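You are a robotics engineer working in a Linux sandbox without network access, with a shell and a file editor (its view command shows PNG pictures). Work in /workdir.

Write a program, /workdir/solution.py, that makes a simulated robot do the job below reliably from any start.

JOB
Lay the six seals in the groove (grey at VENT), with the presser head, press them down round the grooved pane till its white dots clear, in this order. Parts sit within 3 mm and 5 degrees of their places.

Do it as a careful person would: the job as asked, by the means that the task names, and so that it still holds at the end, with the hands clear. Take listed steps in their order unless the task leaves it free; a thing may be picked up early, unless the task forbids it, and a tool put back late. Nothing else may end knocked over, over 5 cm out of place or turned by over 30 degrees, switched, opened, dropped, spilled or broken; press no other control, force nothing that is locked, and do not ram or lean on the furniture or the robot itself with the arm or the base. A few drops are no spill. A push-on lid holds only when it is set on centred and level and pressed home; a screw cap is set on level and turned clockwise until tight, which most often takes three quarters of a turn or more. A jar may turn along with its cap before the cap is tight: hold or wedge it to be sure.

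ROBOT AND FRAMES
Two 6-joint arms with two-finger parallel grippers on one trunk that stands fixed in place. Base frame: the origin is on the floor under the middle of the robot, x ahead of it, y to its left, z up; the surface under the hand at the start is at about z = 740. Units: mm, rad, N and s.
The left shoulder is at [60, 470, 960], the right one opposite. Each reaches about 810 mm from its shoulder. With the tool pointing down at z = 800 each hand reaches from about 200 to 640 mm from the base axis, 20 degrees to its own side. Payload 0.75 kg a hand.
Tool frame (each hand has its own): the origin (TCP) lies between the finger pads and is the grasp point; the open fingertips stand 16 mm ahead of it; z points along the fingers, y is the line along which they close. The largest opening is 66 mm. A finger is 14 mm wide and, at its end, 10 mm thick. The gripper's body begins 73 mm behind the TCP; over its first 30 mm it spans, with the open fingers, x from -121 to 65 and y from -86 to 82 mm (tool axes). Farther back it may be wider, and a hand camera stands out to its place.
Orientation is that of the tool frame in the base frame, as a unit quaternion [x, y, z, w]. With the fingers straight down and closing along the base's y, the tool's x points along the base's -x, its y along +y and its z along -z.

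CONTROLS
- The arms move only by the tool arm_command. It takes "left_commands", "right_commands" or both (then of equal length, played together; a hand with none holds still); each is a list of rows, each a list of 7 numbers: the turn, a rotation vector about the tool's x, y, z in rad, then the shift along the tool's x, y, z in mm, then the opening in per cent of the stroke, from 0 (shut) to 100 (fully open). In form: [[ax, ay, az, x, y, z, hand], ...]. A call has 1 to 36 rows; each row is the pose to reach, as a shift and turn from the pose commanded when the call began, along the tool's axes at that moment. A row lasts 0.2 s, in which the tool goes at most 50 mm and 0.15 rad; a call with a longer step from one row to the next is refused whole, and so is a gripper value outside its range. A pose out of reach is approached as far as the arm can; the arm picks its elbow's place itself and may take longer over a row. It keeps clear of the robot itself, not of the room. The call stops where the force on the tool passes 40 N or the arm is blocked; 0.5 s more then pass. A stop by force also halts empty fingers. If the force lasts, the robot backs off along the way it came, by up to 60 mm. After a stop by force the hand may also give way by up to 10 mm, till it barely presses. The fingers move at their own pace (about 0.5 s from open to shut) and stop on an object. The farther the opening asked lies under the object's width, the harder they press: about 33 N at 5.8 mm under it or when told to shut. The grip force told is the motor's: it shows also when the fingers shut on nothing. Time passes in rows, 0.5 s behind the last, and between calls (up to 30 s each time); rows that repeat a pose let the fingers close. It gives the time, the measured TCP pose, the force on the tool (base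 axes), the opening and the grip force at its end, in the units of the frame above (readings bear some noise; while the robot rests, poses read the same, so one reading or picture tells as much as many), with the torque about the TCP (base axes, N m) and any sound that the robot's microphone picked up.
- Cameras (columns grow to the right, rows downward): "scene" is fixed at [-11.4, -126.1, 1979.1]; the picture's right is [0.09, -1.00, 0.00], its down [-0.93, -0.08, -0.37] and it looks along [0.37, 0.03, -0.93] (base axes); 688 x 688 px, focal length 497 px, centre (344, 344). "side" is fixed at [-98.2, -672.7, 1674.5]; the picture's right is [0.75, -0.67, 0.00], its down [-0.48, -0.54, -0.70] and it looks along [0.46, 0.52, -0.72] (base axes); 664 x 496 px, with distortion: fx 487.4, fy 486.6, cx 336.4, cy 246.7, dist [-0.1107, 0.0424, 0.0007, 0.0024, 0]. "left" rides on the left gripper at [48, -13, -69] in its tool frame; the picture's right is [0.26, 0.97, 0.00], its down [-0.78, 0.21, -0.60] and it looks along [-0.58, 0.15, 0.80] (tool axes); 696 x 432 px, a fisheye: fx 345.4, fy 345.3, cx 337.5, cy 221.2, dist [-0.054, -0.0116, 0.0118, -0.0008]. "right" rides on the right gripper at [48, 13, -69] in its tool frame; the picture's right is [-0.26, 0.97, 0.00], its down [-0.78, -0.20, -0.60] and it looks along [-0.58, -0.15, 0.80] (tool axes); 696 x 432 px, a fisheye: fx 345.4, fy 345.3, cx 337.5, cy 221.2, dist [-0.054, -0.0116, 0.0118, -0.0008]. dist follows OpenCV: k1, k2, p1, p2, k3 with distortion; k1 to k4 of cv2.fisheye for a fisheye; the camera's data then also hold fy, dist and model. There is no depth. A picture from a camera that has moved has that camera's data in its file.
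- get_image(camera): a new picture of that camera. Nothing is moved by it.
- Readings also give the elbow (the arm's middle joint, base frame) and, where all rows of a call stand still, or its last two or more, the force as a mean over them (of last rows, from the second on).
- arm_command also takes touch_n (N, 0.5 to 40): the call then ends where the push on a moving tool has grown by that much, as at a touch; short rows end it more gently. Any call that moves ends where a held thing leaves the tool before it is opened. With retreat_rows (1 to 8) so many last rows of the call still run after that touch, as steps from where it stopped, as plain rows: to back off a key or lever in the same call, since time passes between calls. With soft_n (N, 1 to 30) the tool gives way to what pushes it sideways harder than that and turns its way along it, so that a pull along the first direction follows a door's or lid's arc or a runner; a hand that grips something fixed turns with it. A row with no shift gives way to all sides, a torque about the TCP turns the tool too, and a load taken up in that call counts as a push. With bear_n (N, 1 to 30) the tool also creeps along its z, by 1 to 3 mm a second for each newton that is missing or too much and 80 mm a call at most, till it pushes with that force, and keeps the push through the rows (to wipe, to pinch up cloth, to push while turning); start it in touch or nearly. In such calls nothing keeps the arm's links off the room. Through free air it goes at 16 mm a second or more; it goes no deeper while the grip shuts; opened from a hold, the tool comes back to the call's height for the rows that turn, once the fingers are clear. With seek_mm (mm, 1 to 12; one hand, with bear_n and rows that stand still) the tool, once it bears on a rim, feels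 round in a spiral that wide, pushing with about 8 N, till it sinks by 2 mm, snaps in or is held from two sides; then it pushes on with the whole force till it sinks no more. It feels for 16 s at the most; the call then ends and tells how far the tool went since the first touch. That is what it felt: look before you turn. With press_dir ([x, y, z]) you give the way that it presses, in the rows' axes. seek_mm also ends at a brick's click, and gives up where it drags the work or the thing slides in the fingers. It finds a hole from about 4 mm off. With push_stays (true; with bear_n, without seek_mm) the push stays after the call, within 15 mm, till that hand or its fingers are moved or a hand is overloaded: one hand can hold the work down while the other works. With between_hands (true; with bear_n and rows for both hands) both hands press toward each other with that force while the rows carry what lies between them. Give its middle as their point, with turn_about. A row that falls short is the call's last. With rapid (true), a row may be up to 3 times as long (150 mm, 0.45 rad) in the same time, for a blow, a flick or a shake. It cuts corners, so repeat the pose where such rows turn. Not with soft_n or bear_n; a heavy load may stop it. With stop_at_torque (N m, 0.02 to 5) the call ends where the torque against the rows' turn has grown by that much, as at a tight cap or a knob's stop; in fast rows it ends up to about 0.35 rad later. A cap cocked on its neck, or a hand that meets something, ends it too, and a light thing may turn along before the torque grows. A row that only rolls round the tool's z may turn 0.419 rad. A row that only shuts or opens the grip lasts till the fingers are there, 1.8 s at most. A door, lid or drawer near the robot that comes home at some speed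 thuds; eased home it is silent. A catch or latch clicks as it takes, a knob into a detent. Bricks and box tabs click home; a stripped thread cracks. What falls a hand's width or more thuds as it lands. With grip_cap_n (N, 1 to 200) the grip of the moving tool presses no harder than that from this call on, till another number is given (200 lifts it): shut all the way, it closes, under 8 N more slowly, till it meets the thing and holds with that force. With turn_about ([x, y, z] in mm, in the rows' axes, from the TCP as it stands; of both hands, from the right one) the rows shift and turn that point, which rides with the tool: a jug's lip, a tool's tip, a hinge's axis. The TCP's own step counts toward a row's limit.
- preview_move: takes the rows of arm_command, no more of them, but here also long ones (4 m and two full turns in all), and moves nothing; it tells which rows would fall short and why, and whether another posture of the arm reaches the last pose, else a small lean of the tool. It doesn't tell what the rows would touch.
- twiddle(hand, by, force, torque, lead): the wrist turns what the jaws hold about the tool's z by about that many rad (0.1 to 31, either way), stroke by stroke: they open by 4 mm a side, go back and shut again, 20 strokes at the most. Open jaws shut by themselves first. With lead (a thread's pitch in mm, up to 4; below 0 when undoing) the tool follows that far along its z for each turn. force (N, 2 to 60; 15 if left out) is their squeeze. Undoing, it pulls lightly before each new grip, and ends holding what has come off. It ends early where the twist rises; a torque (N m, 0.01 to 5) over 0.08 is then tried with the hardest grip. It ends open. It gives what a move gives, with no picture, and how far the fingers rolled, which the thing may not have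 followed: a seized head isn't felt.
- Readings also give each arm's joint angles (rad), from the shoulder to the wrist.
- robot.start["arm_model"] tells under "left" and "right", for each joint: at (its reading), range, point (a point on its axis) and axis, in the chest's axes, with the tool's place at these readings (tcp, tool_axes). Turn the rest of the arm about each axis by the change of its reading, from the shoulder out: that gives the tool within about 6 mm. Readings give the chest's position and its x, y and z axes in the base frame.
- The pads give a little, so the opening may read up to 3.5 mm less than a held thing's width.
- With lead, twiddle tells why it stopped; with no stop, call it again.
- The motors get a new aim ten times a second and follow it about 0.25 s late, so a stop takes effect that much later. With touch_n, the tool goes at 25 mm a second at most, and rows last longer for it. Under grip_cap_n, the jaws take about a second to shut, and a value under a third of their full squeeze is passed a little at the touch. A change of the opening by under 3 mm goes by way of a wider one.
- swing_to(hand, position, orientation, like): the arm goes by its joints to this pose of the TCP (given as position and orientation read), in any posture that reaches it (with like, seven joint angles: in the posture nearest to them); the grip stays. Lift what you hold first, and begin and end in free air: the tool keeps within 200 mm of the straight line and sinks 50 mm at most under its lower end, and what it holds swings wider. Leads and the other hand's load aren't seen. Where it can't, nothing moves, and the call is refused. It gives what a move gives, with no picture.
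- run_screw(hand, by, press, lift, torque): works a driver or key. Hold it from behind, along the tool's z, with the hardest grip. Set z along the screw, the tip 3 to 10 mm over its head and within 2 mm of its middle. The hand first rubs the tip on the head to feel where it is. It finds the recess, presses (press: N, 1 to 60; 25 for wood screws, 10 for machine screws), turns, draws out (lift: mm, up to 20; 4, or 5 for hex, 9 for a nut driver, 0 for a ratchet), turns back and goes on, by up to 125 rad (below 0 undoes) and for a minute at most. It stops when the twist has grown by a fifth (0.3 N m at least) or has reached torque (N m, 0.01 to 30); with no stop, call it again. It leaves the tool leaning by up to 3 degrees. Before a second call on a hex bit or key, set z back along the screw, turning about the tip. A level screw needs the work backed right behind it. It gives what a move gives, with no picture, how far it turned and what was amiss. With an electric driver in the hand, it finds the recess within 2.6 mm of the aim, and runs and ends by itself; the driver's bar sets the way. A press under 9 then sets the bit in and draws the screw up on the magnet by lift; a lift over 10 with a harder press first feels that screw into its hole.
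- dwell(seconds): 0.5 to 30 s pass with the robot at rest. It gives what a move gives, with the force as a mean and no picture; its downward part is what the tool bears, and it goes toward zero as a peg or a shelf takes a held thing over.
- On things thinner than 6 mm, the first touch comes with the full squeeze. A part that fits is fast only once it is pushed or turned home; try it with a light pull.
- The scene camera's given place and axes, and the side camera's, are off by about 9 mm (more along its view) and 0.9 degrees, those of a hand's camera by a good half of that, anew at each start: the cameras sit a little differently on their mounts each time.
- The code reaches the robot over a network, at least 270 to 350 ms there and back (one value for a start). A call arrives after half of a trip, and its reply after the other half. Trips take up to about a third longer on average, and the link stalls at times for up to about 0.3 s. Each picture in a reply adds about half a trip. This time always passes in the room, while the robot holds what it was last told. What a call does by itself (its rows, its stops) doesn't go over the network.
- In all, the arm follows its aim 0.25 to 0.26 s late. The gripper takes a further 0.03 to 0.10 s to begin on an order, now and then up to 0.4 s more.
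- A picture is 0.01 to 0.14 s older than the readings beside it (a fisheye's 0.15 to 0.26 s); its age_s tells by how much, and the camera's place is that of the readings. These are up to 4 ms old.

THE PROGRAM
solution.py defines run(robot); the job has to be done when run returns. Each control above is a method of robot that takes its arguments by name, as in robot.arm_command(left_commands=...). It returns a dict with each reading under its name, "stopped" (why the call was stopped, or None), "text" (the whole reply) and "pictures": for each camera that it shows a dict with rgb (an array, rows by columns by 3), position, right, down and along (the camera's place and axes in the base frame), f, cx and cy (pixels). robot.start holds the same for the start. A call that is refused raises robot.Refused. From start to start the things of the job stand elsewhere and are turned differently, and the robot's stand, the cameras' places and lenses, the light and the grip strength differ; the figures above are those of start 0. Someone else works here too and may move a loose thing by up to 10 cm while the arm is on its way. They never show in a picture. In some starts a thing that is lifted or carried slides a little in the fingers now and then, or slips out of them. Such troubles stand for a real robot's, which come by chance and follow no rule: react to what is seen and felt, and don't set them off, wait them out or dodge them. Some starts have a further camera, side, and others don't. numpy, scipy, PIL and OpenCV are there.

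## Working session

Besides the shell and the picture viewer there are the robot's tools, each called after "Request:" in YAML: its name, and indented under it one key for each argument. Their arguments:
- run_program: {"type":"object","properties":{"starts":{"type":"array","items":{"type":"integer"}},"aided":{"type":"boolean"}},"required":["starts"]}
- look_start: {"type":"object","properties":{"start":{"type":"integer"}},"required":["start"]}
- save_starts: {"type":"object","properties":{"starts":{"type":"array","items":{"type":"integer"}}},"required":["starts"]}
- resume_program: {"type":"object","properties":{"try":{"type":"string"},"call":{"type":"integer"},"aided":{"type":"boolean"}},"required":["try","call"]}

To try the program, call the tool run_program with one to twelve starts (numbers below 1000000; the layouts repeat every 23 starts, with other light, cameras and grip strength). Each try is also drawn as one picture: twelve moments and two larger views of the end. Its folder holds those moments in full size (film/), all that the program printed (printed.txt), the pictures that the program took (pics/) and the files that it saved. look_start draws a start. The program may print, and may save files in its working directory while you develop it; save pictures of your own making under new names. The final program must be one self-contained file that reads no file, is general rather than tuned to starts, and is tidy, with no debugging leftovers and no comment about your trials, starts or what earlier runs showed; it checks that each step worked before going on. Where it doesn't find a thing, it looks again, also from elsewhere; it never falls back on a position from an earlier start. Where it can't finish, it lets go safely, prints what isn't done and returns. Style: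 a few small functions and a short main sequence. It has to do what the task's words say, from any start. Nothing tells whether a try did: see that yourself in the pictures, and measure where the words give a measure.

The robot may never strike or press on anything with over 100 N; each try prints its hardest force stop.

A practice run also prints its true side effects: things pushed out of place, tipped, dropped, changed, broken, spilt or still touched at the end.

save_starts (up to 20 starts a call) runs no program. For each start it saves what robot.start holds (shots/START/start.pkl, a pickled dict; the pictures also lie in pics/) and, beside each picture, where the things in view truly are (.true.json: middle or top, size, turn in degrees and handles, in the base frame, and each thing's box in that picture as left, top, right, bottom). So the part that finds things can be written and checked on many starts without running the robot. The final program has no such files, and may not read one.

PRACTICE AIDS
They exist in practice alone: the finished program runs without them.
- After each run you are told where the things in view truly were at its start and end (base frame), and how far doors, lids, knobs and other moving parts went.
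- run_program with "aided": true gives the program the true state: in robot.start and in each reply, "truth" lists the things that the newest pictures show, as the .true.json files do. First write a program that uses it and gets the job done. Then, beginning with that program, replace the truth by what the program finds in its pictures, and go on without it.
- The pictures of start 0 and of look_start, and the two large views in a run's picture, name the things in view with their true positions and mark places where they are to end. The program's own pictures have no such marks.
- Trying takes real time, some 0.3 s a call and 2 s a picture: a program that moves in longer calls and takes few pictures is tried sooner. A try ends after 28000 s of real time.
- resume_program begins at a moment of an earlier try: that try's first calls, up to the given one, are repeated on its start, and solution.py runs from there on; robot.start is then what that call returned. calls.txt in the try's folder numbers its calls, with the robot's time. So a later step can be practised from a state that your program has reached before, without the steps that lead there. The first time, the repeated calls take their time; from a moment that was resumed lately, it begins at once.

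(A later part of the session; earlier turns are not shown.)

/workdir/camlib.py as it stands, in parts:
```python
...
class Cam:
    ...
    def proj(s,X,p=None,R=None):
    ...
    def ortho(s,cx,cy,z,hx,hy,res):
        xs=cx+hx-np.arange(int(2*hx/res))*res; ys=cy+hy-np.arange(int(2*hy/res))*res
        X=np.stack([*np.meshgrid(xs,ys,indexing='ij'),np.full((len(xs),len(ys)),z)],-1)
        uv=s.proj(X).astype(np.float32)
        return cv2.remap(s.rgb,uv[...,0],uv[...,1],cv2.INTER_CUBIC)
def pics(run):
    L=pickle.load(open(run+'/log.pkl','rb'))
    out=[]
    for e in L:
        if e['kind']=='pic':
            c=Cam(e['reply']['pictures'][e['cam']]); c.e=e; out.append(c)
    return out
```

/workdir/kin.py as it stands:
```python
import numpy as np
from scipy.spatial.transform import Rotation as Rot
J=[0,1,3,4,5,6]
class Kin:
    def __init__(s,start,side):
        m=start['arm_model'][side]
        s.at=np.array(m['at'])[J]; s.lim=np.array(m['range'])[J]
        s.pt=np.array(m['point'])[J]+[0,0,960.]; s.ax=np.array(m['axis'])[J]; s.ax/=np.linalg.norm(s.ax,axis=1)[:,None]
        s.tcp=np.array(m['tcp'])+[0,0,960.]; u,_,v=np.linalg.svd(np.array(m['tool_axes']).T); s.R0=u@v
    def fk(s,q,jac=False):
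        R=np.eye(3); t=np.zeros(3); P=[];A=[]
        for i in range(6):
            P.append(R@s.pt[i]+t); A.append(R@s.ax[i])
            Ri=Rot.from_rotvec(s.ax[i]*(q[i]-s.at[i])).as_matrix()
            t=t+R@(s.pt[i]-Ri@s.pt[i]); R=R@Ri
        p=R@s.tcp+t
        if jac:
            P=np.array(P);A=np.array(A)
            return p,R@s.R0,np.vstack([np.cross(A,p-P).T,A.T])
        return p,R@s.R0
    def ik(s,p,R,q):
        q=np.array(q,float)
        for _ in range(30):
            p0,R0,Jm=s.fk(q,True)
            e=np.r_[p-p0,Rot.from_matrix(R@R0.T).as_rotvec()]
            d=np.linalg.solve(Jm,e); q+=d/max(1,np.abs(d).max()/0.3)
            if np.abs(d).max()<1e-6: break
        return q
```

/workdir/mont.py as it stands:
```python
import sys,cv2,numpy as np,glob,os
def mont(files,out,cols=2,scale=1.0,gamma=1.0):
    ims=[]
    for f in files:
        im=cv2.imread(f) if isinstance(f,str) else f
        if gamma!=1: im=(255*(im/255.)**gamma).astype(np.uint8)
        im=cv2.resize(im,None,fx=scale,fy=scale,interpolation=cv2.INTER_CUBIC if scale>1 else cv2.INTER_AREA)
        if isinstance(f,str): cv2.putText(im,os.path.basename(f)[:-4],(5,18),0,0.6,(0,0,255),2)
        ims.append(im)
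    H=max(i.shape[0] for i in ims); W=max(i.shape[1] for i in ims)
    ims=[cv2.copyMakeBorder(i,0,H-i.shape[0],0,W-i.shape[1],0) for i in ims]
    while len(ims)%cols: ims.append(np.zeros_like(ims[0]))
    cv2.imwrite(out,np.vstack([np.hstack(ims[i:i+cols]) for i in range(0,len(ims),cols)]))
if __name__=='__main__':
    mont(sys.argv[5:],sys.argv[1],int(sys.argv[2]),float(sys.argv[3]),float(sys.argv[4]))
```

```bash
cd /workdir; python3 -c "import matplotlib; print(matplotlib.__version__)"; python3 -c "
from camlib import *
from kin import *
st=pickle.load(open('shots/14/start.pkl','rb'))
L=pickle.load(open('runs/005_start14/log.pkl','rb'))
K=Kin(st,'left');s='left'
from scipy.spatial.transform import Rotation as Rot
prev=K.at
i=0
for e in L:
    if e['kind']=='move':
        r=e['reply'];q=np.array(r[s+'_joint angles'])[J]
        qm=K.ik(np.array(r[s+'_position']),Rot.from_quat(r[s+'_orientation']).as_matrix(),q)
        qc=K.ik(e['cp'],e['cR'],q)
        if e['tag']!='step1': print(e['tag'][-1],' '.join('%5d'%x for x in (q-prev)*1000),'|',' '.join('%3d'%x for x in np.round((qc-q)*1000)))
        prev=q
"; grep dwell runs/005_start14/printed.txt
```

```text
w   115    41   272     0  -337   118 |   6  15  10   0 -14   3
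w  -347    -1   201     5  -180 -1134 |  -3 -11   9  -6  -6  -4
w    -2    98    44     2  -168    -7 |  -1  16   9  -8 -10   4
w    -9   265  -631    -5   381  1557 |  -5  10  -9  -1   1   3
w     0    87    21     0  -115     0 |  -5   7  12  -1 -10   2
w   246    35  -236    -7   208 -2098 |   2  10 -11   4   3  -4
w     0    75    27     3  -112    -1 |   2  11   5   1  -6  -3
w   236    39  -231    -1   199  1012 |   5   5  -6   3   6  10
w     1    64    33     0  -106     7 |   4   9  10   3  -6   3
w   170  -392   585    -2  -155  1742 |   2 -29   9   6  -5   0
w     0    56    40     0  -134     2 |   2  11   9   6  -7  -2
w  -248  -293   309     2     7   524 |  -5 -21   9   4   1   2
w    -2    86    44     1  -157     3 |  -3  16   8   3  -9  -1
a   -94   109  -375     2   278 -1658 |  -1   8  -6   0   1  -4
w    85  -191   324    -3  -109 -1480 |   6 -25  14   2  -9  -2
w     2    87    40     1  -159    -4 |   4  11  17   1 -17   3
a   -84   101  -363    -1   269  1481 |  -4  12  -8   3   1  -2
w  -302  -218   361    10  -126  2040 |  -1 -23  16  -6  -6  15
w     0    92    46    -2  -169    11 |  -1  11  14  -4  -8   3
w   475   491 -1029   -10   555   480 |   2  11 -22   5  11   2
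w     2    68    22     0   -98     0 |   0  12   4   5  -8   1
a  -175  -391   580     5  -155 -2525 |  -4 -30  11   0  -6  -9
w   340   -24    10   -12    -4 -2001 |   3  -3  -3  11  -1 -14
w     3    85    24    -2  -126    -2 |   0   9  13  13 -12 -12
w  -299  -127   193    11   -39  2032 |  -2 -26  11   3  -1   9
0    -4    -4     4     0     2     1 |  -1 -17  -3   3   0   5
0    -1     0    -4     0     3     0 |  -2 -11  -8   3   1   3
0    -2    -2   -12     0     6    -1 |  -3  -3  -6   3  -1   1
0    -4     0    -6     1     1    -4 |  -1   3  -8   2   2   3
0    -1     2   -12     0     7    -1 |  -3   7  -6   2  -1   2
0    -2     0    -9     0     4    -2 |  -3  13  -7   2  -1   1
0     0     2    -2     0     2     0 |  -1   5   6   2  -7   4
0     0     0     4     0    -2     0 |   2  -1  11   2  -9   6
0     2     0     7     0    -2     2 |   2  -7  13   2 -11   6
0     1     0    12     0    -5     1 |   4 -13  11   2 -10   8
0     4    -2     6     0    -4     4 |   2 -17  14   2 -10   6
0     3     0    12     0    -5     3 |   2 -22  11   2  -8   6
0     0    -5     8     0    -2     0 |   5 -23  12   2 -10   9
0     4    -4    10     0    -6     5 |   3 -25  11   2  -8   6
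0     2    -5     8     0    -2     0 |   4 -26  12   2  -9   9
0     1    -9    11     0    -4     4 |   6 -23  10   2  -9   8
0     6    -1     6     0    -3     5 |   2 -27  12   2 -10   5
0     1    -8     8     0    -2     4 |   4 -24  13   2 -11   4
0     2     0     2     0     0     0 |  -1 -18   2   2  -8   1
0    -2    -2    -2     0     0    -2 |  -1 -11  -5   2  -4   1
0    -1     0    -8     0     0    -2 |  -3  -5  -6   2   0   0
0    -4     0    -8     0     4    -3 |  -2   1  -7   2  -1   0
0    -3     0    -7     0     5    -6 |  -1   7  -9   2  -2   4
0     0     0   -13     0     5     0 |  -4  13  -5   2  -3   1
2     0     0     2     0    -2     0 |  -2 -12   9   2  -1   2
2     0    -1     1     0     5     0 |  -2 -17   5   2   2   2
2    -2     0     0     0     9    -2 |   0 -22   3   2   0   4
2     0    -4     0     0     7     0 |   0 -24   1   2   1   4
2     0    -5     0     0     7     0 |   0 -24  -1   2   2   4
2     0    -5    -1     0    11     0 |   0 -24  -2   2  -2   4
2     0    -1     0     0     0     0 |   0 -17   1   2  -9   4
2     0     0     0     0    -7     0 |   0 -12   3   2 -10   4
2     0     0     0     0    -9     0 |   0  -6   5   2  -9   4
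2     0     0     0     0    -7     0 |   0  -1   7   2  -9   4
2     0     0     0     0    -7     0 |   0   5   9   2 -10   4
2     0     0     1     0    -7     0 |   0  11   9   2 -10   4
2     0     2     2     0    -9     0 |   0  13   9   2  -9   4
2     0     6     0     0    -7     0 |   0  13  10   2 -10   4
2     0     7     4     0    -8     0 |   0  12   8   2  -9   4
2     0     7     0     0    -6     0 |   0  10   9   2 -11   4
2     0     5     2     0    -9     0 |   0  11   9   2  -8   4
2     0     7     0     0    -5     0 |   0  10  10   2 -11   4
2     0     0     1     0     0     0 |   0   4   6   2  -3   4
2     0     0     0     0     5     0 |   0  -2   4   2  -1   4
2     0     0     0     0     6     0 |   0  -7   3   2   0   4
2     0     0     0     0     9     0 |   0 -13   1   2  -2   4
2     0    -2     0     0     7     0 |   0 -17  -1   2  -1   4
2     0     0    -1     0     7     0 |   0 -22  -1   2   0   4
dwell [399.0, 331.5, 822.4] [0.389, 0.318, 0.0, 2.004, -0.003, 0.841, 0.38]
dwell [398.7, 331.7, 822.6] [0.389, 0.316, 0.0, 2.004, -0.003, 0.841, 0.38]
dwell [398.6, 331.9, 822.9] [0.387, 0.314, 0.0, 2.005, -0.003, 0.841, 0.38]Traceback (most recent call last):
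  File "<string>", line 1, in <module>
    import matplotlib; print(matplotlib.__version__)
    ^^^^^^^^^^^^^^^^^
ModuleNotFoundError: No module named 'matplotlib'
```

```bash
cd /workdir; python3 -c "
from camlib import *
from mont import mont
ims=[]
for s,c0 in ((11,(378,331)),(14,(449,331)),(16,(413,225))):
    C=pics('runs/005_start%d'%s)
    for k in (0,4,8,12): 
        im=C[k].ortho(*c0,770,130,190,0.8)[:,:,::-1].copy()
        cv2.rectangle(im,(int(45/.8),int(40/.8)),(int(335/.8),int(220/.8)),(0,0,255),1)
        ims.append(im)
mont(ims,'v/a.png',4)
"
```

```text
(no output)
```

View /workdir/v/a.png

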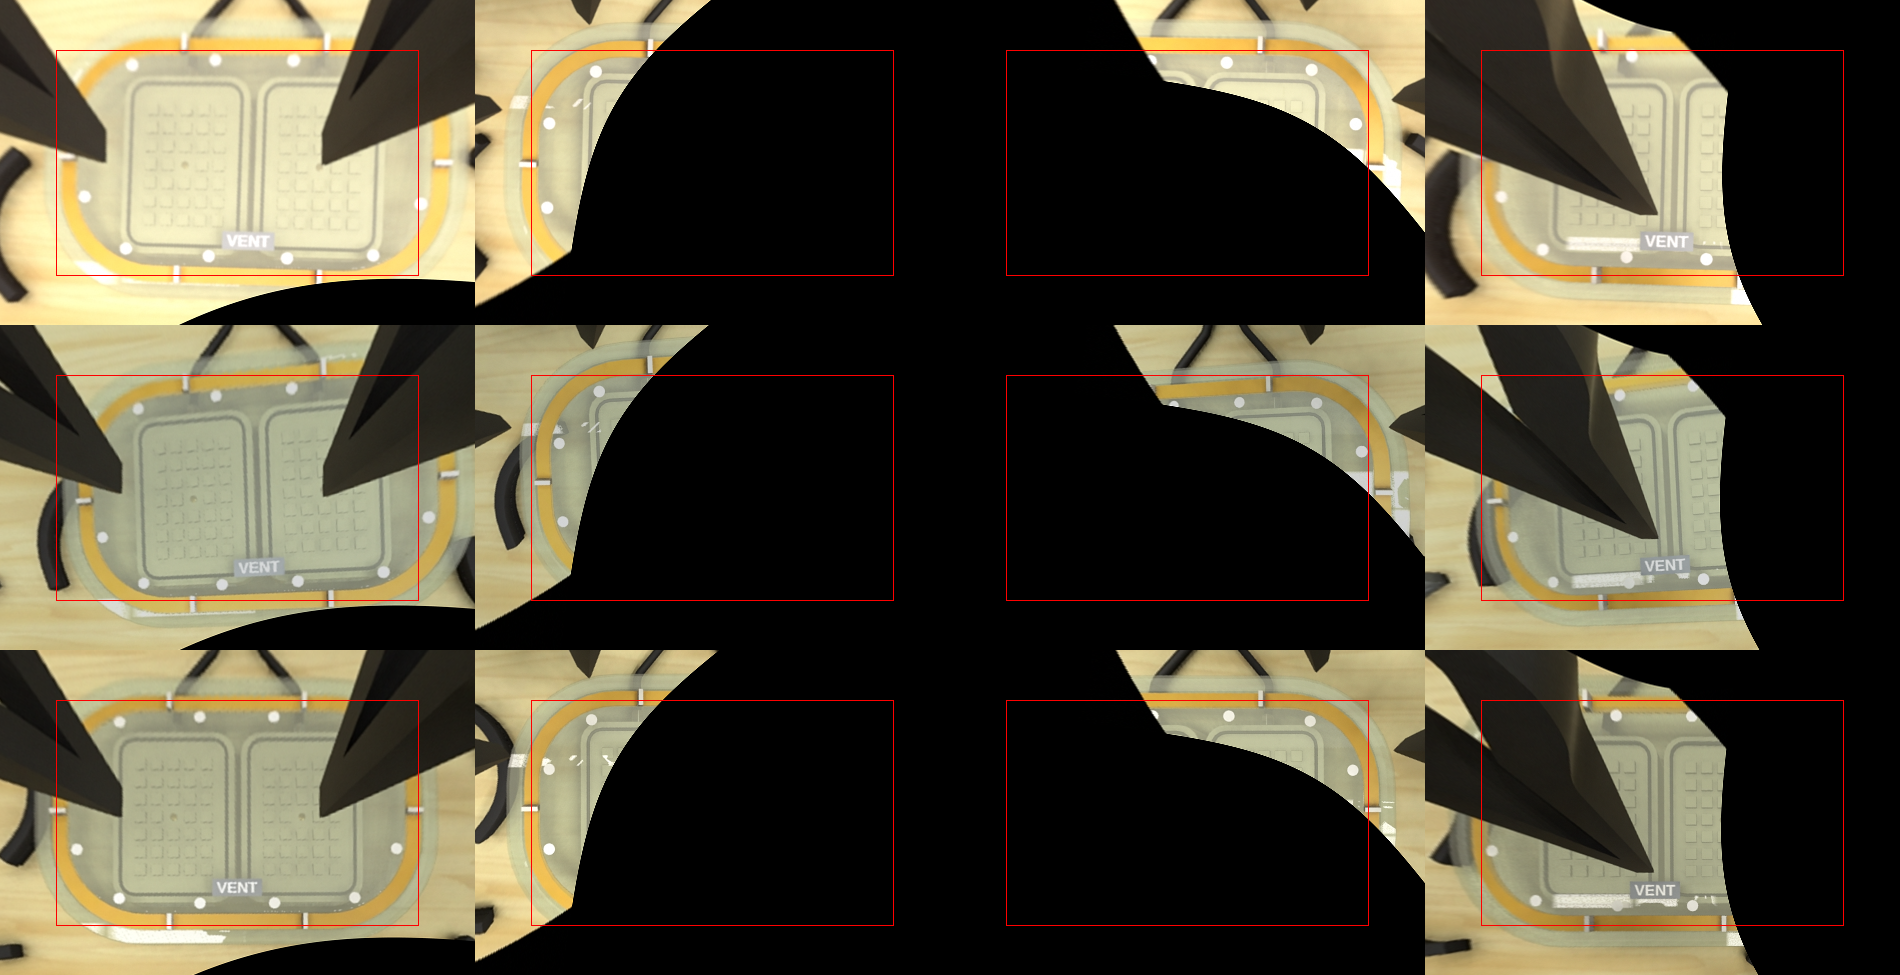

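```bash
cd /workdir; cat > track.py <<'EOF'
from camlib import *
from scipy.ndimage import map_coordinates, gaussian_filter1d
G0=dict(hx=90.,hy=145.,rc=70.,w=6.5,zg=-3.,tick=55.,tw=1.75,zt=0.,dr=5.,d1x=76.,d1y=30.,d2x=71.5,d2y=96.,d3x=31.,d3y=130.)
def ring(g,n=(10,12,3)):
    P=[];N=[]
    a,b=g['hx']-g['rc'],g['hy']-g['rc']
    for sx in(1,-1):
        for sy in(1,-1):
            for t in (np.arange(n[0])+.5)/n[0]: P.append([sx*g['hx'],sy*t*b]);N.append([sx,0])
            for t in (np.arange(n[1])+.5)/n[1]*np.pi/2:
                c,s=np.cos(t),np.sin(t);P.append([sx*(a+g['rc']*c),sy*(b+g['rc']*s)]);N.append([sx*c,sy*s])
            for t in (np.arange(n[2])+.5)/n[2]: P.append([sx*t*a,sy*g['hy']]);N.append([0,sy])
    return np.array(P),np.array(N,float)
def model(g):
    P,N=ring(g); out=[]
    def add(P,N,z,k):
        P=np.atleast_2d(P);N=np.broadcast_to(N,P.shape); out.append(np.c_[P,np.full(len(P),z),N,np.zeros(len(P)),np.full(len(P),k)])
    add(P+g['w']*N,N,g['zg'],0); add(P-g['w']*N,-N,g['zg'],0)
    t=np.arange(10)*np.pi/5; C=np.c_[np.cos(t),np.sin(t)]
    for sx in(1,-1):
        for sy in(1,-1):
            for k in '123': add([sx*g['d%sx'%k],sy*g['d%sy'%k]]+g['dr']*C,C,0,1)
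            for s in(1,-1):
                for o in(-3,0,3): add([sx*(g['hx']+o),sy*g['tick']+s*g['tw']],[0,s],g['zt'],2)
            for o in(-3,0,3): add([sx*g['tw'],sy*(g['hy']+o)],[sx,0],g['zt'],2)
    M=np.vstack(out); return M[:,:3],M[:,3:6],M[:,6].astype(int)
def feats(rgb):
    f=cv2.GaussianBlur(rgb.astype(np.float32),(0,0),0.7)
    return f
def measure(cam,f,P,N,K,p,R,reach):
    s=np.linspace(-reach-1.5,reach+1.5,int((2*reach+3)/0.25)+1)
    uv=cam.proj(P[:,None]+s[None,:,None]*N[:,None],p,R).astype(np.float32)
    c=cv2.remap(f,uv[...,0],uv[...,1],cv2.INTER_LINEAR)
    v=np.where((K==0)[:,None],c[...,0]-c[...,2],c[...,2])
    g=-gaussian_filter1d(v,2,axis=1,order=1)*4
    dark=c[...,0]<0.45*np.percentile(f[...,0],75)
    dark=cv2.dilate(dark.astype(np.uint8),np.ones((1,13),np.uint8))>0
    g[dark]=0; g[:,:6]=0; g[:,-6:]=0
    i=np.clip(g.argmax(1),1,len(s)-2); r=np.arange(len(P)); a,b,d=g[r,i-1],g[r,i],g[r,i+1]
    off=s[i]+0.25*0.5*(a-d)/np.minimum(a-2*b+d,-1e-6)
    ok=(b>7)&(a>0)&(d>0)
    q=cam.proj(P+off[:,None]*N,p,R)
    return q,ok
def resid(cam,P,N,q,p,R):
    T=np.cross(N,[0,0,1.]); a=cam.proj(P,p,R); t=cam.proj(P+0.2*T,p,R)-a
    n=np.c_[-t[:,1],t[:,0]]; n/=np.linalg.norm(n,axis=1)[:,None]
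    return ((a-q)*n).sum(1)
def upd(p,R,x): return p+x[:3],Rot.from_rotvec(x[3:]).as_matrix()@R
def track(cam,p,R,g=G0,reaches=(8,8,5,3,2,1.5)):
    P,N,K=model(g); f=feats(cam.rgb); p0,R0=p,R; x=np.zeros(6)
    for reach in reaches:
        q,ok=measure(cam,f,P,N,K,p,R,reach)
        if reach>5: ok&=K==0
        fun=lambda x:np.r_[resid(cam,P[ok],N[ok],q[ok],*upd(p0,R0,x)),x[:3]/20,x[3:]/0.1]
        x=least_squares(fun,x,loss='soft_l1' if reach>4 else 'cauchy',f_scale=max(0.5,reach/4),x_scale=[1,1,1,.01,.01,.01]).x
        p,R=upd(p0,R0,x)
    r=resid(cam,P[ok],N[ok],q[ok],p,R)
    return p,R,q,ok,r
def coarse(cam,p,R,g=G0):
    res=2.;xs=np.arange(-140,140.1,res);ys=np.arange(-196,196.1,res)
    X=np.stack([*np.meshgrid(xs,ys,indexing='ij'),np.zeros((len(xs),len(ys)))],-1)
    uv=cam.proj(X,p,R).astype(np.float32); c=cv2.remap(feats(cam.rgb),uv[...,0],uv[...,1],cv2.INTER_LINEAR)
    o=c[...,0]-c[...,2]; o=np.clip(cv2.morphologyEx(o,cv2.MORPH_TOPHAT,np.ones((11,11),np.uint8))-25,0,40)
    P,N=ring(g);best=(-1,)
    d=np.stack(np.meshgrid(np.arange(-36,37,2),np.arange(-36,37,2)),-1).reshape(-1,2)
    for a in np.radians([-6,-3,0,3,6]):
        Q=P@np.array([[np.cos(a),np.sin(a)],[-np.sin(a),np.cos(a)]])
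        I=np.round((Q[None]+d[:,None]+[140,196])/res).astype(int)
        sc=o[np.clip(I[...,0],0,len(xs)-1),np.clip(I[...,1],0,len(ys)-1)].sum(1);k=sc.argmax()
        if sc[k]>best[0]: best=(sc[k],a,d[k])
    Rz=Rot.from_euler('z',-best[1]).as_matrix()
    return Rz@(p-np.r_[best[2],0]),Rz@R
EOF
cat > cal1.py <<'EOF'
from track import *
D={}
for s,c0 in ((11,(378,331)),(14,(449,331)),(16,(413,225))):
    C=pics('runs/005_start%d'%s); o=np.r_[c0,770.]
    for k,c in enumerate(C):
        p,R=coarse(c,c.p-o,c.R); p,R,q,ok,r=track(c,p,R)
        c.tp,c.tR,c.q,c.ok=p,R,q,ok; c.o=o
        if k<22 and k%2==0: print(s,k,ok.sum(),(abs(r)<1).sum(),'%.2f'%np.median(abs(r)),p+o-c.p,np.degrees(Rot.from_matrix(R@c.R.T).as_rotvec()))
    D[s]=C
pickle.dump(D,open('cal1.pkl','wb'))
EOF
time python3 cal1.py
```

```text
11 0 269 242 0.38 [ 1.66  1.41 -7.6 ] [1.69 0.1  1.88]
11 2 155 118 0.40 [-1.4  -0.23 -7.8 ] [1.03 0.25 1.28]
11 4 91 56 0.57 [-0.19  0.53 -6.63] [ 0.75 -0.15  1.35]
11 6 129 114 0.41 [-1.53  1.18 -5.37] [1.52 0.29 1.78]
11 8 107 72 0.60 [-6.69 -0.47 -8.79] [ 1.33 -3.13  1.87]
11 10 135 115 0.45 [ 2.53  2.18 -8.93] [ 1.42 -0.72  1.79]
11 12 129 104 0.41 [ 2.18  1.91 -7.55] [1.52 0.17 1.52]
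11 14 188 165 0.33 [-0.79  2.77 -5.35] [1.3  0.19 1.42]
11 16 98 67 0.49 [  8.45   5.75 -10.7 ] [0.35 4.16 2.04]
11 18 139 109 0.46 [  0.75   2.33 -10.29] [1.96 0.2  1.58]
11 20 91 57 0.69 [ 1.57  1.32 -5.21] [2.69 0.46 1.08]
14 0 277 249 0.34 [ 1.66  2.75 -1.1 ] [ 4.37  0.27 -1.92]
14 2 151 120 0.34 [4.5  1.28 2.17] [ 3.79  1.29 -3.26]
14 4 92 60 0.61 [-4.82 -0.54 -1.52] [ 3.15  0.61 -2.5 ]
14 6 134 115 0.37 [ 4.82 -3.24  2.85] [ 4.86  0.16 -1.75]
14 8 111 79 0.52 [-4.25 -1.46 -1.22] [ 4.88 -3.49 -1.21]
14 10 148 122 0.44 [-2.83 -0.4  -5.08] [ 3.5  -0.97 -2.36]
14 12 142 119 0.40 [-4.   -4.09 -3.96] [ 3.35 -0.21 -2.88]
14 14 191 166 0.37 [ 6.07 -1.03  2.13] [ 4.06 -0.22 -3.01]
14 16 95 70 0.32 [ 5.62 -3.33 -4.15] [ 1.77  3.83 -2.35]
14 18 137 115 0.42 [-2.22 -8.08 -3.26] [ 4.23 -1.25 -1.62]
14 20 102 57 0.79 [ 7.96 -7.62  2.01] [ 4.97 -0.27 -3.02]
16 0 281 257 0.38 [-5.41  0.28  2.25] [-0.21 -0.41 -0.23]
16 2 140 112 0.38 [-3.2   5.18  0.16] [-0.33 -1.13 -0.18]
16 4 96 61 0.53 [-5.1  -0.62  1.64] [-0.56 -0.74 -0.41]
16 6 134 114 0.35 [-0.12  7.02  1.13] [-1.2  -1.06 -0.16]
16 8 103 76 0.33 [-12.94   3.4   -2.87] [-0.59 -4.88 -0.14]
16 10 142 117 0.40 [-4.21 -4.8   1.74] [-0.21  0.07  0.02]
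16 12 148 119 0.45 [-0.59 -6.45  1.57] [-0.23  0.42 -0.12]
16 14 184 159 0.37 [0.14 5.5  0.12] [-1.22 -0.86 -0.21]
16 16 112 79 0.45 [11.32 -2.58 -1.25] [-0.8   3.43  0.11]
16 18 147 117 0.56 [ 2.4  -4.77  0.94] [-0.9   0.64 -0.46]
16 20 92 54 0.65 [5.54 1.18 1.45] [-0.82  0.52 -0.48]
real	0m49.538s
user	0m46.953s
sys	0m2.506s
```

```bash
cd /workdir; cat > cal2.py <<'EOF'
from track import *
from scipy.sparse import lil_matrix
D=pickle.load(open('cal1.pkl','rb'))
C=[c for s in D for k,c in enumerate(D[s]) if k<23]
g=dict(G0); keys=[k for k in g if k not in('tick',)]
for it in range(3):
    P,N,K=model(g)
    for c in C:
        c.tp,c.tR,c.q,c.ok,r=track(c,c.tp,c.tR,g,(2,1.5))
    # gauss-newton with schur
    for gn in range(4):
        H=np.zeros((len(keys),)*2);b=np.zeros(len(keys));M0=model(g);Ms=[model({**g,k:g[k]+0.01}) for k in keys];parts=[];rs=[]
        for c in C:
            f=lambda M,x:resid(c,M[0][c.ok],M[1][c.ok],c.q[c.ok],*upd(c.tp,c.tR,x))
            r=f(M0,np.zeros(6));w=1/np.sqrt(1+(r/0.5)**2);rs.append(r)
            A=np.array([(f(M,np.zeros(6))-r)/0.01 for M in Ms]).T*w[:,None]
            B=np.array([(f(M0,e*1e-5)-r)/1e-5 for e in np.eye(6)]).T*w[:,None]
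            Bp=np.linalg.pinv(B);Ar=A-B@(Bp@A);H+=Ar.T@Ar;b+=Ar.T@(r*w);parts.append((Bp,A,r*w))
        d=-np.linalg.solve(H+1e-3*np.eye(len(b)),b)
        for k,x in zip(keys,d): g[k]+=x
        for c,(Bp,A,r) in zip(C,parts): c.tp,c.tR=upd(c.tp,c.tR,-Bp@(r+A@d))
    print({k:round(float(v),2) for k,v in g.items()},np.median(abs(np.concatenate(rs))))
pickle.dump((D,g),open('cal2.pkl','wb'))
EOF
export OMP_NUM_THREADS=1 OPENBLAS_NUM_THREADS=1; time python3 cal2.py
```

```text
{'hx': 89.99, 'hy': 145.02, 'rc': 70.27, 'w': 6.25, 'zg': -3.83, 'tick': 55.0, 'tw': 1.96, 'zt': -0.42, 'dr': 4.5, 'd1x': 75.55, 'd1y': 30.0, 'd2x': 71.5, 'd2y': 94.83, 'd3x': 31.86, 'd3y': 128.94} 0.18719689022542224
{'hx': 89.97, 'hy': 145.03, 'rc': 70.29, 'w': 6.25, 'zg': -3.88, 'tick': 55.0, 'tw': 1.97, 'zt': -0.44, 'dr': 4.52, 'd1x': 75.54, 'd1y': 30.0, 'd2x': 71.5, 'd2y': 94.79, 'd3x': 31.88, 'd3y': 128.89} 0.18077094539060237
{'hx': 89.97, 'hy': 145.03, 'rc': 70.29, 'w': 6.25, 'zg': -3.89, 'tick': 55.0, 'tw': 1.97, 'zt': -0.44, 'dr': 4.52, 'd1x': 75.54, 'd1y': 30.0, 'd2x': 71.51, 'd2y': 94.79, 'd3x': 31.89, 'd3y': 128.89} 0.17918247678784913
real	0m20.447s
user	0m19.092s
sys	0m1.300s
```

```bash
cd /workdir; cat > cal3.py <<'EOF'
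from track import *
D,g=pickle.load(open('cal2.pkl','rb'))
for s,C in D.items():
    for c in C:
        c.tp,c.tR,c.q,c.ok,r=track(c,c.tp,c.tR,g,(3,2,1.5))
        m=c.e['move'];c.hp=np.array(m['left_position']);c.hR=Rot.from_quat(m['left_orientation']).as_matrix()
        c.mp=c.hR.T@(c.p-c.hp);c.mR=c.hR.T@c.R
    mp=np.median([c.mp for c in C],0);mR=Rot.from_matrix([c.mR for c in C]).mean().as_matrix()
    print(s,mp,np.std([c.mp for c in C],0),mR.T.round(4).tolist())
    good=[c for k,c in enumerate(C) if k<23 and k not in(4,8,16,20)]
    def err(c,x):
        Rm=mR@Rot.from_rotvec(x[3:6]).as_matrix();pm=mp+x[:3]
        hR=c.tR@Rm.T;hp=c.tp+c.o-hR@pm
        rp=c.p-c.R@mR.T@mp; rR=c.R@mR.T
        return hp-rp,np.degrees(Rot.from_matrix(hR@rR.T).as_rotvec())
    def fun(x):
        return np.concatenate([np.r_[e-x[6:9],(w-x[9:12])*2] for e,w in (err(c,x) for c in good)]+[x[:3]/50,x[3:6]])
    x=least_squares(fun,np.zeros(12),loss='soft_l1').x
    print(' mount',x[:3],np.degrees(x[3:6]),'const',x[6:])
    for k,c in enumerate(C):
        e,w=err(c,x)
        if k<23 or s==14: print('  ',k,c.e['tag'],c.hp-c.o,e-x[6:9],w-x[9:12])
pickle.dump((D,g),open('cal3.pkl','wb'))
EOF
export OMP_NUM_THREADS=1 OPENBLAS_NUM_THREADS=1; time python3 cal3.py | awk 'NR<=25 || NR>25'  | sed 's/  */ /g' | head -88
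```

```text
11 [ 47.66 -13.5 -70. ] [0.56 0.61 0.5 ] [[0.2568, 0.9665, -0.0006], [-0.7754, 0.2057, -0.597], [-0.5769, 0.1538, 0.8022]]
 mount [-3.99 -9.76 53.03] [ 0.02 7.02 -9.8 ] const [ -0.09 2.77 44.61 1.67 0.09 -10.36]
 0 view [-56.5 -0.6 135. ] [-0.13 1.17 -0.2 ] [ 0.38 -0.06 0.19]
 1 view [-67.8 123.5 90.2] [-0.25 -1.02 -0.31] [-0.16 0.49 -0.07]
 2 view [-65.2 124.5 45.7] [-1.22 -1.45 0.84] [-0.33 0.6 -0.26]
 3 view [ 67.4 123.2 90.9] [-0.35 -2.08 0.55] [-0.06 0.66 0.05]
 4 view [ 73.4 123.3 46.4] [-0.53 -2.65 0.93] [-0.04 0.72 -0.13]
 5 view [89.7 2.2 91.8] [ 0.22 -0.89 -0.15] [0.16 0.09 0.37]
 6 view [94.2 -0.4 46.9] [-0.08 -0.86 0.61] [0.02 0.21 0.1 ]
 7 view [ 69.2 -121.7 91.3] [-0.25 -0.03 -0.09] [ 0.27 -0.57 0.34]
 8 view [ 73.1 -125.4 46.6] [-0.41 -0.44 0.28] [ 0.31 -0.47 0.21]
 9 view [ -68. -124. 83.5] [ 1.85 0.86 -0.34] [-0. -0.3 -0.1]
 10 view [ -67.1 -126.1 46.9] [0.33 1.63 0.42] [ 0.09 -0.42 -0.06]
 11 view [-87.9 -3.8 88.2] [ 0.58 0.52 -0.48] [-0.01 0.04 -0.08]
 12 view [-84.7 -3.4 45.8] [-0.86 0.91 -0.04] [ 0.01 -0.02 -0.29]
 13 view [-88. 0.7 87.4] [ 1.08 0.65 -0.83] [-0.09 -0.1 -0.07]
 14 view [-85. -2.2 46.1] [-0.39 0.66 0.79] [-0.09 -0.19 -0.24]
 15 view [-68.7 121.8 88.7] [ 0.03 -1.19 -0.17] [-0.2 0.73 -0.12]
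 16 view [-65.4 122. 45.9] [-1.5 -1.87 0.57] [-0.16 0.71 -0.36]
 17 view [ 68.5 -120.2 89.3] [ 0.15 -0.2 -0.23] [ 0.15 -0.12 0.4 ]
 18 view [ 72.9 -124.9 45.5] [-0.2 -0.56 0.69] [ 0.23 -0.22 0.22]
 19 view [ -70. -121.9 91.8] [ 0.82 1.74 -0.35] [-0.18 -0.57 0.1 ]
 20 view [ -66.2 -126.9 46.1] [0.2 1.38 0.15] [-0.03 -0.43 -0.23]
 21 step0 [-48.6 1.1 57.9] [ 0.1 0.13 -0.25] [-0.11 0.12 -0.19]
 22 step0 [-42. -0.2 61.9] [-0.62 -0.27 -0.1 ] [-0.03 0.03 -0.17]
14 [ 46.84 -13.01 -70.17] [0.73 0.57 0.42] [[0.258, 0.9661, -0.0003], [-0.7754, 0.2069, -0.5967], [-0.5764, 0.1542, 0.8025]]
 mount [-0.86 -1.72 24.16] [ 0.59 3.19 -4.45] const [ 1.14 0.32 22.59 4.21 -0.15 -7.8 ]
 0 view [-57.8 1.1 137.9] [0.72 1.63 0.3 ] [ 0.5 -0.14 0.41]
 1 view [-69.4 123.1 88.2] [-0.33 0.07 0.94] [-0.27 1.21 -0.25]
 2 view [-65.6 123.7 47.1] [-1.18 -1.16 1.15] [-0.6 1.16 -0.69]
 3 view [ 68.5 122.7 92.4] [-1.09 -1.81 1.05] [0.51 1.45 0.51]
 4 view [ 73.3 122.8 46.5] [-1.26 -2.21 1.08] [0.22 1.53 0.04]
 5 view [88.5 2.1 92. ] [-0.25 -1.21 0.44] [0.55 0.23 0.93]
 6 view [92.3 0. 47. ] [-0.65 -1.11 -0. ] [0.25 0.36 0.55]
 7 view [ 71.8 -121.8 91.2] [-0.57 -0.41 -0.21] [ 0.62 -1.04 1.35]
 8 view [ 73.7 -124.7 47.1] [-0.64 -0.35 -0.07] [ 0.49 -0.88 0.92]
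 9 view [ -69.2 -122.8 79.9] [ 1.68 0.4 -0.96] [ 0.06 -0.89 0.14]
 10 view [ -66.2 -126.1 47. ] [ 0.19 0.47 -0.75] [-0.03 -0.89 -0.2 ]
 11 view [-88.6 -1.8 85.3] [1.09 0.64 0.05] [-0.12 0.16 -0.36]
 12 view [-86.6 -2.4 47. ] [-0.45 0.18 -0.25] [-0.26 0.18 -0.66]
 13 view [-88.2 1.6 85. ] [ 1.35 1. -0.15] [-0.27 -0.16 -0.27]
 14 view [-84.3 -1. 47.1] [-0.14 0.41 -0.09] [-0.58 -0.14 -0.66]
 15 view [-67.6 123.9 86.1] [ 0.15 -0.43 0.81] [-0.39 1.57 -0.61]
 16 view [-64.7 123.8 45.8] [-1.08 -1.41 1.01] [-0.62 1.72 -0.76]
 17 view [ 68.3 -121.5 89.9] [-0.4 -0.11 -0.93] [ 0.45 -0.44 1.35]
 18 view [ 71.6 -124.2 46.9] [-0.27 -0.69 -0.32] [ 0.29 -0.44 0.98]
 19 view [ -69.3 -121.5 88.4] [ 1.77 0.93 -0.53] [-0.34 -1.02 0.16]
 20 view [ -65.6 -125.9 46.3] [ 0.42 0.4 -0.52] [-0.38 -0.98 -0.28]
 21 step0 [-49. 1.4 54.5] [ 0.26 0.19 -0.16] [-0.11 0.09 -0.45]
 22 step0 [-42.9 0.9 58.6] [-0.17 0.22 0.04] [-0.02 0.06 -0.36]
 23 step0 [-36.5 -0.2 63.2] [-0.2 0.1 -0.03] [ 0.07 0.08 -0.28]
 24 step0 [-37.4 0.4 62. ] [-0.34 0.26 -0.02] [ 0.03 0.04 -0.29]
 25 step0 [-43.4 0.8 57.9] [0.23 0.17 0.08] [-0.06 0.07 -0.36]
 26 step0 [-49.6 1.2 54.1] [ 0.32 -0.03 -0.05] [-0.12 0.1 -0.45]
 27 step0 [-54.9 1.4 53. ] [ 0.45 0.28 -0.19] [-0.17 0.1 -0.49]
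 28 step0 [-60.1 2.1 53.8] [ 0.59 0.4 -0.05] [-0.2 0.09 -0.52]
 29 step0 [-64.6 1.4 54.3] [0.82 0.54 0.1 ] [-0.2 0.09 -0.51]
 30 step0 [-64.4 1.3 54.6] [ 0.46 0.37 -0.45] [-0.17 0.13 -0.52]
 31 step0 [-57.3 0.6 58.8] [0.35 0.38 0.03] [-0.09 0.09 -0.45]
 32 step0 [-51.2 -0.5 63.2] [-0.2 0.25 0.12] [-0.02 -0. -0.4 ]
 33 step1 [-48.9 3.3 63.1] [ 0.03 0.14 -0.18] [-0.01 0.05 -0.38]
 34 step1 [-47.3 8.1 62.8] [-0.23 0.32 -0.06] [-0.02 0.13 -0.39]
 35 step1 [-47.7 12.9 61.3] [-0.16 0.19 0.08] [-0.06 0.16 -0.4 ]
 36 step1 [-48.6 11.9 61. ] [ 0.18 0.55 -0.03] [-0.06 0.15 -0.41]
 37 step1 [-50.3 7.1 61.2] [ 0.05 0.14 -0.04] [-0.04 0.11 -0.4 ]
 38 step1 [-50.7 2.6 61.8] [-0.25 0.46 0.09] [-0.02 0.05 -0.39]
 39 step1 [-50.6 -3.2 62.8] [-0.15 0.37 -0.11] [-0.01 0. -0.38]
 40 step1 [-49.9 -7.9 62.6] [-0.1 0.28 -0.06] [ 0.02 -0.04 -0.37]
 41 step1 [-49.6 -12.4 62.9] [0.05 0.63 0.01] [ 0. -0.1 -0.37]
 42 step1 [-48.8 -11.6 62.9] [-0.13 0.3 -0.04] [-0. -0.08 -0.34]
 43 step1 [-47.4 -6.9 62.4] [-0.05 0.32 -0.1 ] [ 0.01 -0.03 -0.35]
 44 step1 [-47.6 -1.6 60.5] [ 0.07 0.33 -0.01] [-0.03 0.01 -0.38]
 45 step2 [-49.8 -0.5 60. ] [0.11 0.25 0.03] [-0.06 0.04 -0.4 ]
 46 step2 [-52.2 1.1 61.6] [ 0.63 0.27 -0.17] [-0.09 0.06 -0.4 ]
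 47 step2 [-53.7 1.7 65.9] [ 0.66 0.34 -0.35] [-0.06 0.1 -0.35]
 48 step2 [-51.7 1. 66.4] [0.51 0.43 0.23] [-0.01 0.03 -0.35]
 49 step2 [-49.3 -0.1 66.4] [ 0. 0.45 -0.12] [ 0.01 0.03 -0.34]
 50 step2 [-47.4 -1. 65.8] [-0.1 0.5 0.24] [ 0.05 0. -0.33]
 51 step2 [-46.8 -1.2 61.7] [-0.29 0.27 0.28] [ 0.01 0.01 -0.37]
 52 step2 [-47.1 -1. 55.9] [-0.38 0.32 0.03] [-0.01 0.03 -0.43]
 53 step2 [-47. -1. 50.7] [-0.4 0.25 0.08] [-0.08 0.06 -0.48]
 54 step2 [-48.3 -0.4 50.5] [-0.18 0.29 -0.08] [-0.12 0.05 -0.5 ]
 55 step2 [-51.4 0.8 50.7] [ 0.29 0.2 -0.25] [-0.17 0.09 -0.52]
 56 step2 [-53.3 1.8 51.2] [ 0.45 0.01 -0.16] [-0.19 0.11 -0.49]
16 [ 48.62 -13.36 -70.09] [0.7 0.7 0.43] [[0.2565, 0.9666, -0.0011], [-0.7762, 0.2053, -0.5961], [-0.576, 0.1537, 0.8029]]
 mount [ 5.78 2.02 -9.42] [-0.54 -0.7 1.77] const [ 0.04 -0.94 -9.14 -0.76 -0.2 1.67]
 0 view [-60.5 -0.2 138.8] [-0.04 -0.46 0.57] [-0.07 0.1 -0.06]
 1 view [-72.9 121.5 86.5] [0.83 0.01 0.43] [ 0.23 -0.11 0.09]
real	0m19.129s
user	0m17.830s
sys	0m1.264s
```

```bash
cd /workdir; cat > cal4.py <<'EOF'
from track import *
from kin import *
D,g=pickle.load(open('cal3.pkl','rb'))
for s,C in D.items():
    st=pickle.load(open('shots/%d/start.pkl'%s,'rb'));K=Kin(st,'left')
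    c=Cam(st['pictures']['left']);hp=np.array(st['left_position']);hR=Rot.from_quat(st['left_orientation']).as_matrix()
    mp=hR.T@(c.p-hp);mR=hR.T@c.R
    print(s,mp)
    good=[c for k,c in enumerate(C) if k<23]
    for c in good:
        c.q=K.ik(c.p-c.R@mR.T@mp,c.R@mR.T,np.array(c.e['move']['left_joint angles'])[J])
    def err(c,x):
        p,R,Jm=K.fk(c.q,True)
        tau=Jm[2]/400
        p,R=K.fk(c.q+x[:6]+np.r_[0,x[12]*tau[1],x[13]*tau[2],0,0,0])
        cp=p+R@(mp+x[6:9]);cR=R@mR@Rot.from_rotvec(x[9:12]).as_matrix()
        return np.r_[c.tp+c.o-cp,np.degrees(Rot.from_matrix(c.tR@cR.T).as_rotvec())]
    for sag in (1e-6,0.02):
        fun=lambda x:np.concatenate([err(c,x)*[1,1,1,2,2,2]/.5 for c in good]+[x[:6]/0.05,x[6:9]/5,x[9:12]/0.01,x[12:]/sag])
        x=least_squares(fun,np.zeros(14),loss='soft_l1',x_scale='jac').x
        E=np.array([err(c,x) for c in good])
        print(' dq deg',np.degrees(x[:6]),'mount',x[6:9],np.degrees(x[9:12]),'sag',np.degrees(x[12:]),'rms',E.std(0))
EOF
export OMP_NUM_THREADS=1 OPENBLAS_NUM_THREADS=1; time python3 cal4.py
```

```text
11 [ 47.6  -13.58 -70.21]
 dq deg [ 0.3   0.03 -0.23 -1.95  0.93  3.14] mount [-0.08 -0.21  9.16] [-0.04 -0.07 -0.16] sag [0. 0.] rms [0.36 1.25 0.56 0.07 0.07 0.06]
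 dq deg [ 0.29  0.6  -0.34 -1.96  0.6   3.14] mount [-0.06 -0.2   7.4 ] [-0.04 -0.07 -0.16] sag [ 0.38 -0.37] rms [0.36 1.26 0.5  0.07 0.09 0.06]
14 [ 46.8  -12.92 -70.19]
 dq deg [ 1.6   0.72 -1.14 -4.81  1.87  1.88] mount [0.49 2.43 1.85] [ 0.41  0.12 -0.02] sag [0. 0.] rms [1.11 1.14 0.72 0.09 0.11 0.09]
 dq deg [ 1.57  1.17 -0.52 -4.83  1.59  1.87] mount [ 0.63  2.45 -0.13] [ 0.42  0.11 -0.03] sag [0.17 0.99] rms [0.83 1.2  0.74 0.08 0.18 0.09]
16 [ 48.59 -13.58 -70.09]
 dq deg [-0.13 -0.29  0.31  0.55 -0.6  -0.61] mount [5.41 0.21 0.59] [-0.52  0.38  0.27] sag [-0. -0.] rms [0.7  0.5  0.43 0.09 0.08 0.05]
 dq deg [-0.13 -0.   -0.37  0.55 -0.73 -0.61] mount [5.39 0.21 0.07] [-0.52  0.38  0.28] sag [ 0.24 -1.24] rms [0.55 0.44 0.5  0.1  0.1  0.05]
real	0m33.299s
user	0m29.584s
sys	0m0.723s
```

```bash
cd /workdir; cat kin.py > exp/base2.py; cat >> exp/base2.py <<'EOF'
import pickle, time, cv2
np.set_printoptions(precision=1, suppress=True, linewidth=200)
LOG=[]; OUT=open('out.txt','w')
def say(*a): print(*a,file=OUT,flush=True)
def down(yaw_deg, pitch=0):
    return Rot.from_euler('z',yaw_deg,degrees=True).as_matrix()@Rot.from_euler('y',-pitch,degrees=True).as_matrix()@np.diag([-1.,1,-1])
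class Arm:
    def __init__(s,robot,side,dq=np.zeros(6)):
        s.r=robot; s.side=side; s.last=robot.start; s.grip=100.; s.K=Kin(robot.start,side); s.dq=dq
        s.cp,s.cR=s.read(); s.qc=s.q()
        s.hi=np.array([4,11,10,10,2,8])/1000.; s.lo=np.array([-4,-24,-7,-10,-10,-8])/1000.
    def read(s):
        return np.array(s.last[s.side+'_position'],float),Rot.from_quat(s.last[s.side+'_orientation']).as_matrix()
    def q(s):
        q=np.array(s.last[s.side+'_joint angles'])[J]
        p,R,Jm=s.K.fk(q,True)
        return q+np.linalg.pinv(Jm[:3])@(s.read()[0]-p)
    def pose(s): return s.K.fk(s.q()+s.dq)
    def go(s,p,R=None,grip=None,step=40,hold=0,tag='',q6=None,learn=True,**kw):
        p=np.array(p,float); R=s.R if R is None else R; s.R=R
        if grip is not None: s.grip=grip
        q0=s.q(); seed=q0+s.dq
        if q6 is not None: seed[5]=q6
        q1=s.K.ik(p,R,seed)-s.dq; q1[5]=(q1[5]+np.pi)%(2*np.pi)-np.pi
        d=q1-q0; now=s.qc-q0
        lag=np.where(d>0.001,s.hi,np.where(d<-0.001,s.lo,now))
        p0,R0=s.K.fk(q0)
        n=int(max(2,np.ceil(1.6*np.linalg.norm(s.K.fk(q1)[0]-p0)/step),np.ceil(1.6*np.abs(d).sum()/0.14)))
        t=np.arange(1,n+1)/n; t=t*t*(3-2*t); t=np.r_[t,[1]*hold]
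        for k in range(0,len(t),20):
            rows=[]
            for u in t[k:k+20]:
                s.qc=q0+u*d+lag; pc,Rc=s.K.fk(s.qc)
                rows.append([*map(float,Rot.from_matrix(s.cR.T@Rc).as_rotvec()),*map(float,s.cR.T@(pc-s.cp)),s.grip])
            s.last=s.r.arm_command(**{s.side+'_commands':rows},**kw); s.cp,s.cR=pc,Rc
        q=s.q(); now=s.qc-q; moved=q-q0
        if learn:
            s.hi=np.where((moved>0.002)&(d>0),0.5*(s.hi+now),s.hi); s.lo=np.where((moved<-0.002)&(d<0),0.5*(s.lo+now),s.lo)
        mp,mR=s.pose()
        say(tag,s.side[0],s.last['t'],p,'err',mp-p,np.degrees(Rot.from_matrix(mR@R.T).as_rotvec()),'lag',np.round(now*1000).astype(int),'F',s.last[s.side+'_wrist_force'],'w',s.last[s.side+'_gripper_width'],s.last[s.side+'_finger_force'],s.last['stopped'] or '')
        LOG.append(dict(kind='move',tag=tag,side=s.side,cp=p,cR=R,reply=s.last))
        return s.last
    def fingers(s,grip,n=4):
        s.grip=grip; s.last=s.r.arm_command(**{s.side+'_commands':[[0,0,0,0,0,0,grip]]*n})
        say('fingers',grip,s.last[s.side+'_gripper_width'],s.last[s.side+'_finger_force'],s.pose()[0],s.last['stopped'] or '')
    def pic(s,cam=None,tag=''):
        r=s.r.get_image(camera=cam or s.side)
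        LOG.append(dict(kind='pic',tag=tag,side=s.side,cam=cam or s.side,cp=s.cp,cR=s.cR,reply=r,move=s.last))
        return r
def save():
    pickle.dump(LOG,open('log.pkl','wb'))
def show(r,name):
    say('  TRUTH',[(t['centre'],t['yaw'],t['tilt'],t['foot_top_z']) for t in r['truth'] if t['name']==name])
EOF
cat > exp/e3.py <<'EOF'
def run(robot):
    L=Arm(robot,'left',np.radians([1.6,0.72,-1.14,-4.81,1.87,1.88])); R=Arm(robot,'right')
    try:
        L.go([420,331,900],down(0)); 
        for g in (100,70,40,18,0,100):
            L.fingers(g); L.pic(tag='fingers')
        R.go([400,-250,850],down(0))
        for g in (100,70,40,18,0,100):
            R.fingers(g); R.pic(tag='fingers')
        # vent seal 367,634 yaw 116
        c=np.array([367,634,0.]); u=np.array([np.cos(np.radians(-64)),np.sin(np.radians(-64)),0])
        L.go(c+[0,0,850],down(-64)); L.pic(tag='vent')
        L.go(c+[0,0,780],down(26,25)); L.pic(tag='vent')
        L.go(c+[0,0,790],down(-64,0))
        L.go(c-60*u+[0,0,775],down(-64,30)); L.pic(tag='vent')
        L.go(c-14*u+[0,0,800],down(-64)); L.pic(tag='vent')
        for z in (775,768,764,761,758,755,752,749,746):
            L.go(c-14*u+[0,0,z],step=8,tag='touch',learn=z>765)
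        L.pic(tag='touch')
        L.go(c-14*u+[0,0,780]); L.go(c-14*u+[0,0,763],step=8); L.pic(tag='pre')
        L.fingers(0); show(L.pic(tag='held'),'vent seal')
        L.go(c-14*u+[0,0,850]); show(L.pic(tag='held'),'vent seal')
        t=np.array([449-90,331+14,0.])
        L.go(t+[0,0,850],down(-90)); show(L.pic(tag='held'),'vent seal')
        L.go(t+[0,0,810]); show(L.pic(tag='held'),'vent seal')
        L.go(t+[0,0,800],step=8); L.go(t+[0,0,797],step=8); show(L.pic(tag='held'),'vent seal')
        for z in (793,790,787,784,781): L.go(t+[0,0,z],step=8,learn=False); show(L.pic(tag='held'),'vent seal')
        L.fingers(50); show(L.pic(tag='rel'),'vent seal')
        L.go(t+[0,0,830],grip=100); show(L.pic(tag='rel'),'vent seal')
        t0=L.last['t']; p,Rm=L.read()
        r=robot.swing_to(hand='left',position=list(p+[0,0,50]),orientation=list(Rot.from_matrix(Rm).as_quat()))
        say(r['t']-t0,np.array(r['left_position'])-p,r['left_joint angles'],L.last['left_joint angles'],r['text'][-300:])
    finally:
        save()
EOF
cat exp/base2.py exp/e3.py > solution.py
```

```text
(no output)
```

Request:
run_program:
  starts: [14]
  aided: true

```text
start 14: the program ran to its end; ended at 130 s after 80 calls; force stops 1, the hardest at 40 N; side effects: none; picture: runs/006_start14/film.png
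truly, at the start (base frame, mm): corner seal middle [526.0, 65.0, 748.0], turned -21.0 degrees; corner seal middle [499.0, 647.0, 748.0], turned 158.0 degrees; corner seal middle [444.0, 507.0, 748.0], turned -26.0 degrees; corner seal middle [354.0, 121.0, 748.0], turned 55.0 degrees; straight seal middle [368.0, -118.0, 748.0], turned 45.0 degrees; vent seal middle [367.0, 634.0, 748.0], turned 116.0 degrees; presser head middle [473.0, -44.0, 769.0], turned 119.0 degrees; grooved pane middle [449.0, 331.0, 766.0], turned -90.0 degrees; seal leaflet middle [797.0, 331.0, 873.0], turned -90.0 degrees
truly, at the end (base frame, mm): corner seal middle [526.0, 65.0, 748.0], turned -21.0 degrees; corner seal middle [499.0, 647.0, 748.0], turned 158.0 degrees; corner seal middle [444.0, 507.0, 748.0], turned -26.0 degrees; corner seal middle [354.0, 121.0, 748.0], turned 55.0 degrees; straight seal middle [368.0, -118.0, 748.0], turned 45.0 degrees; vent seal middle [364.0, 334.0, 778.0], turned 90.0 degrees; presser head middle [473.0, -44.0, 769.0], turned 119.0 degrees; grooved pane middle [449.0, 331.0, 766.0], turned -90.0 degrees; green tape middle [809.0, -229.0, 752.0], turned -90.0 degrees; seal leaflet middle [797.0, 331.0, 873.0], turned -90.0 degrees
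```

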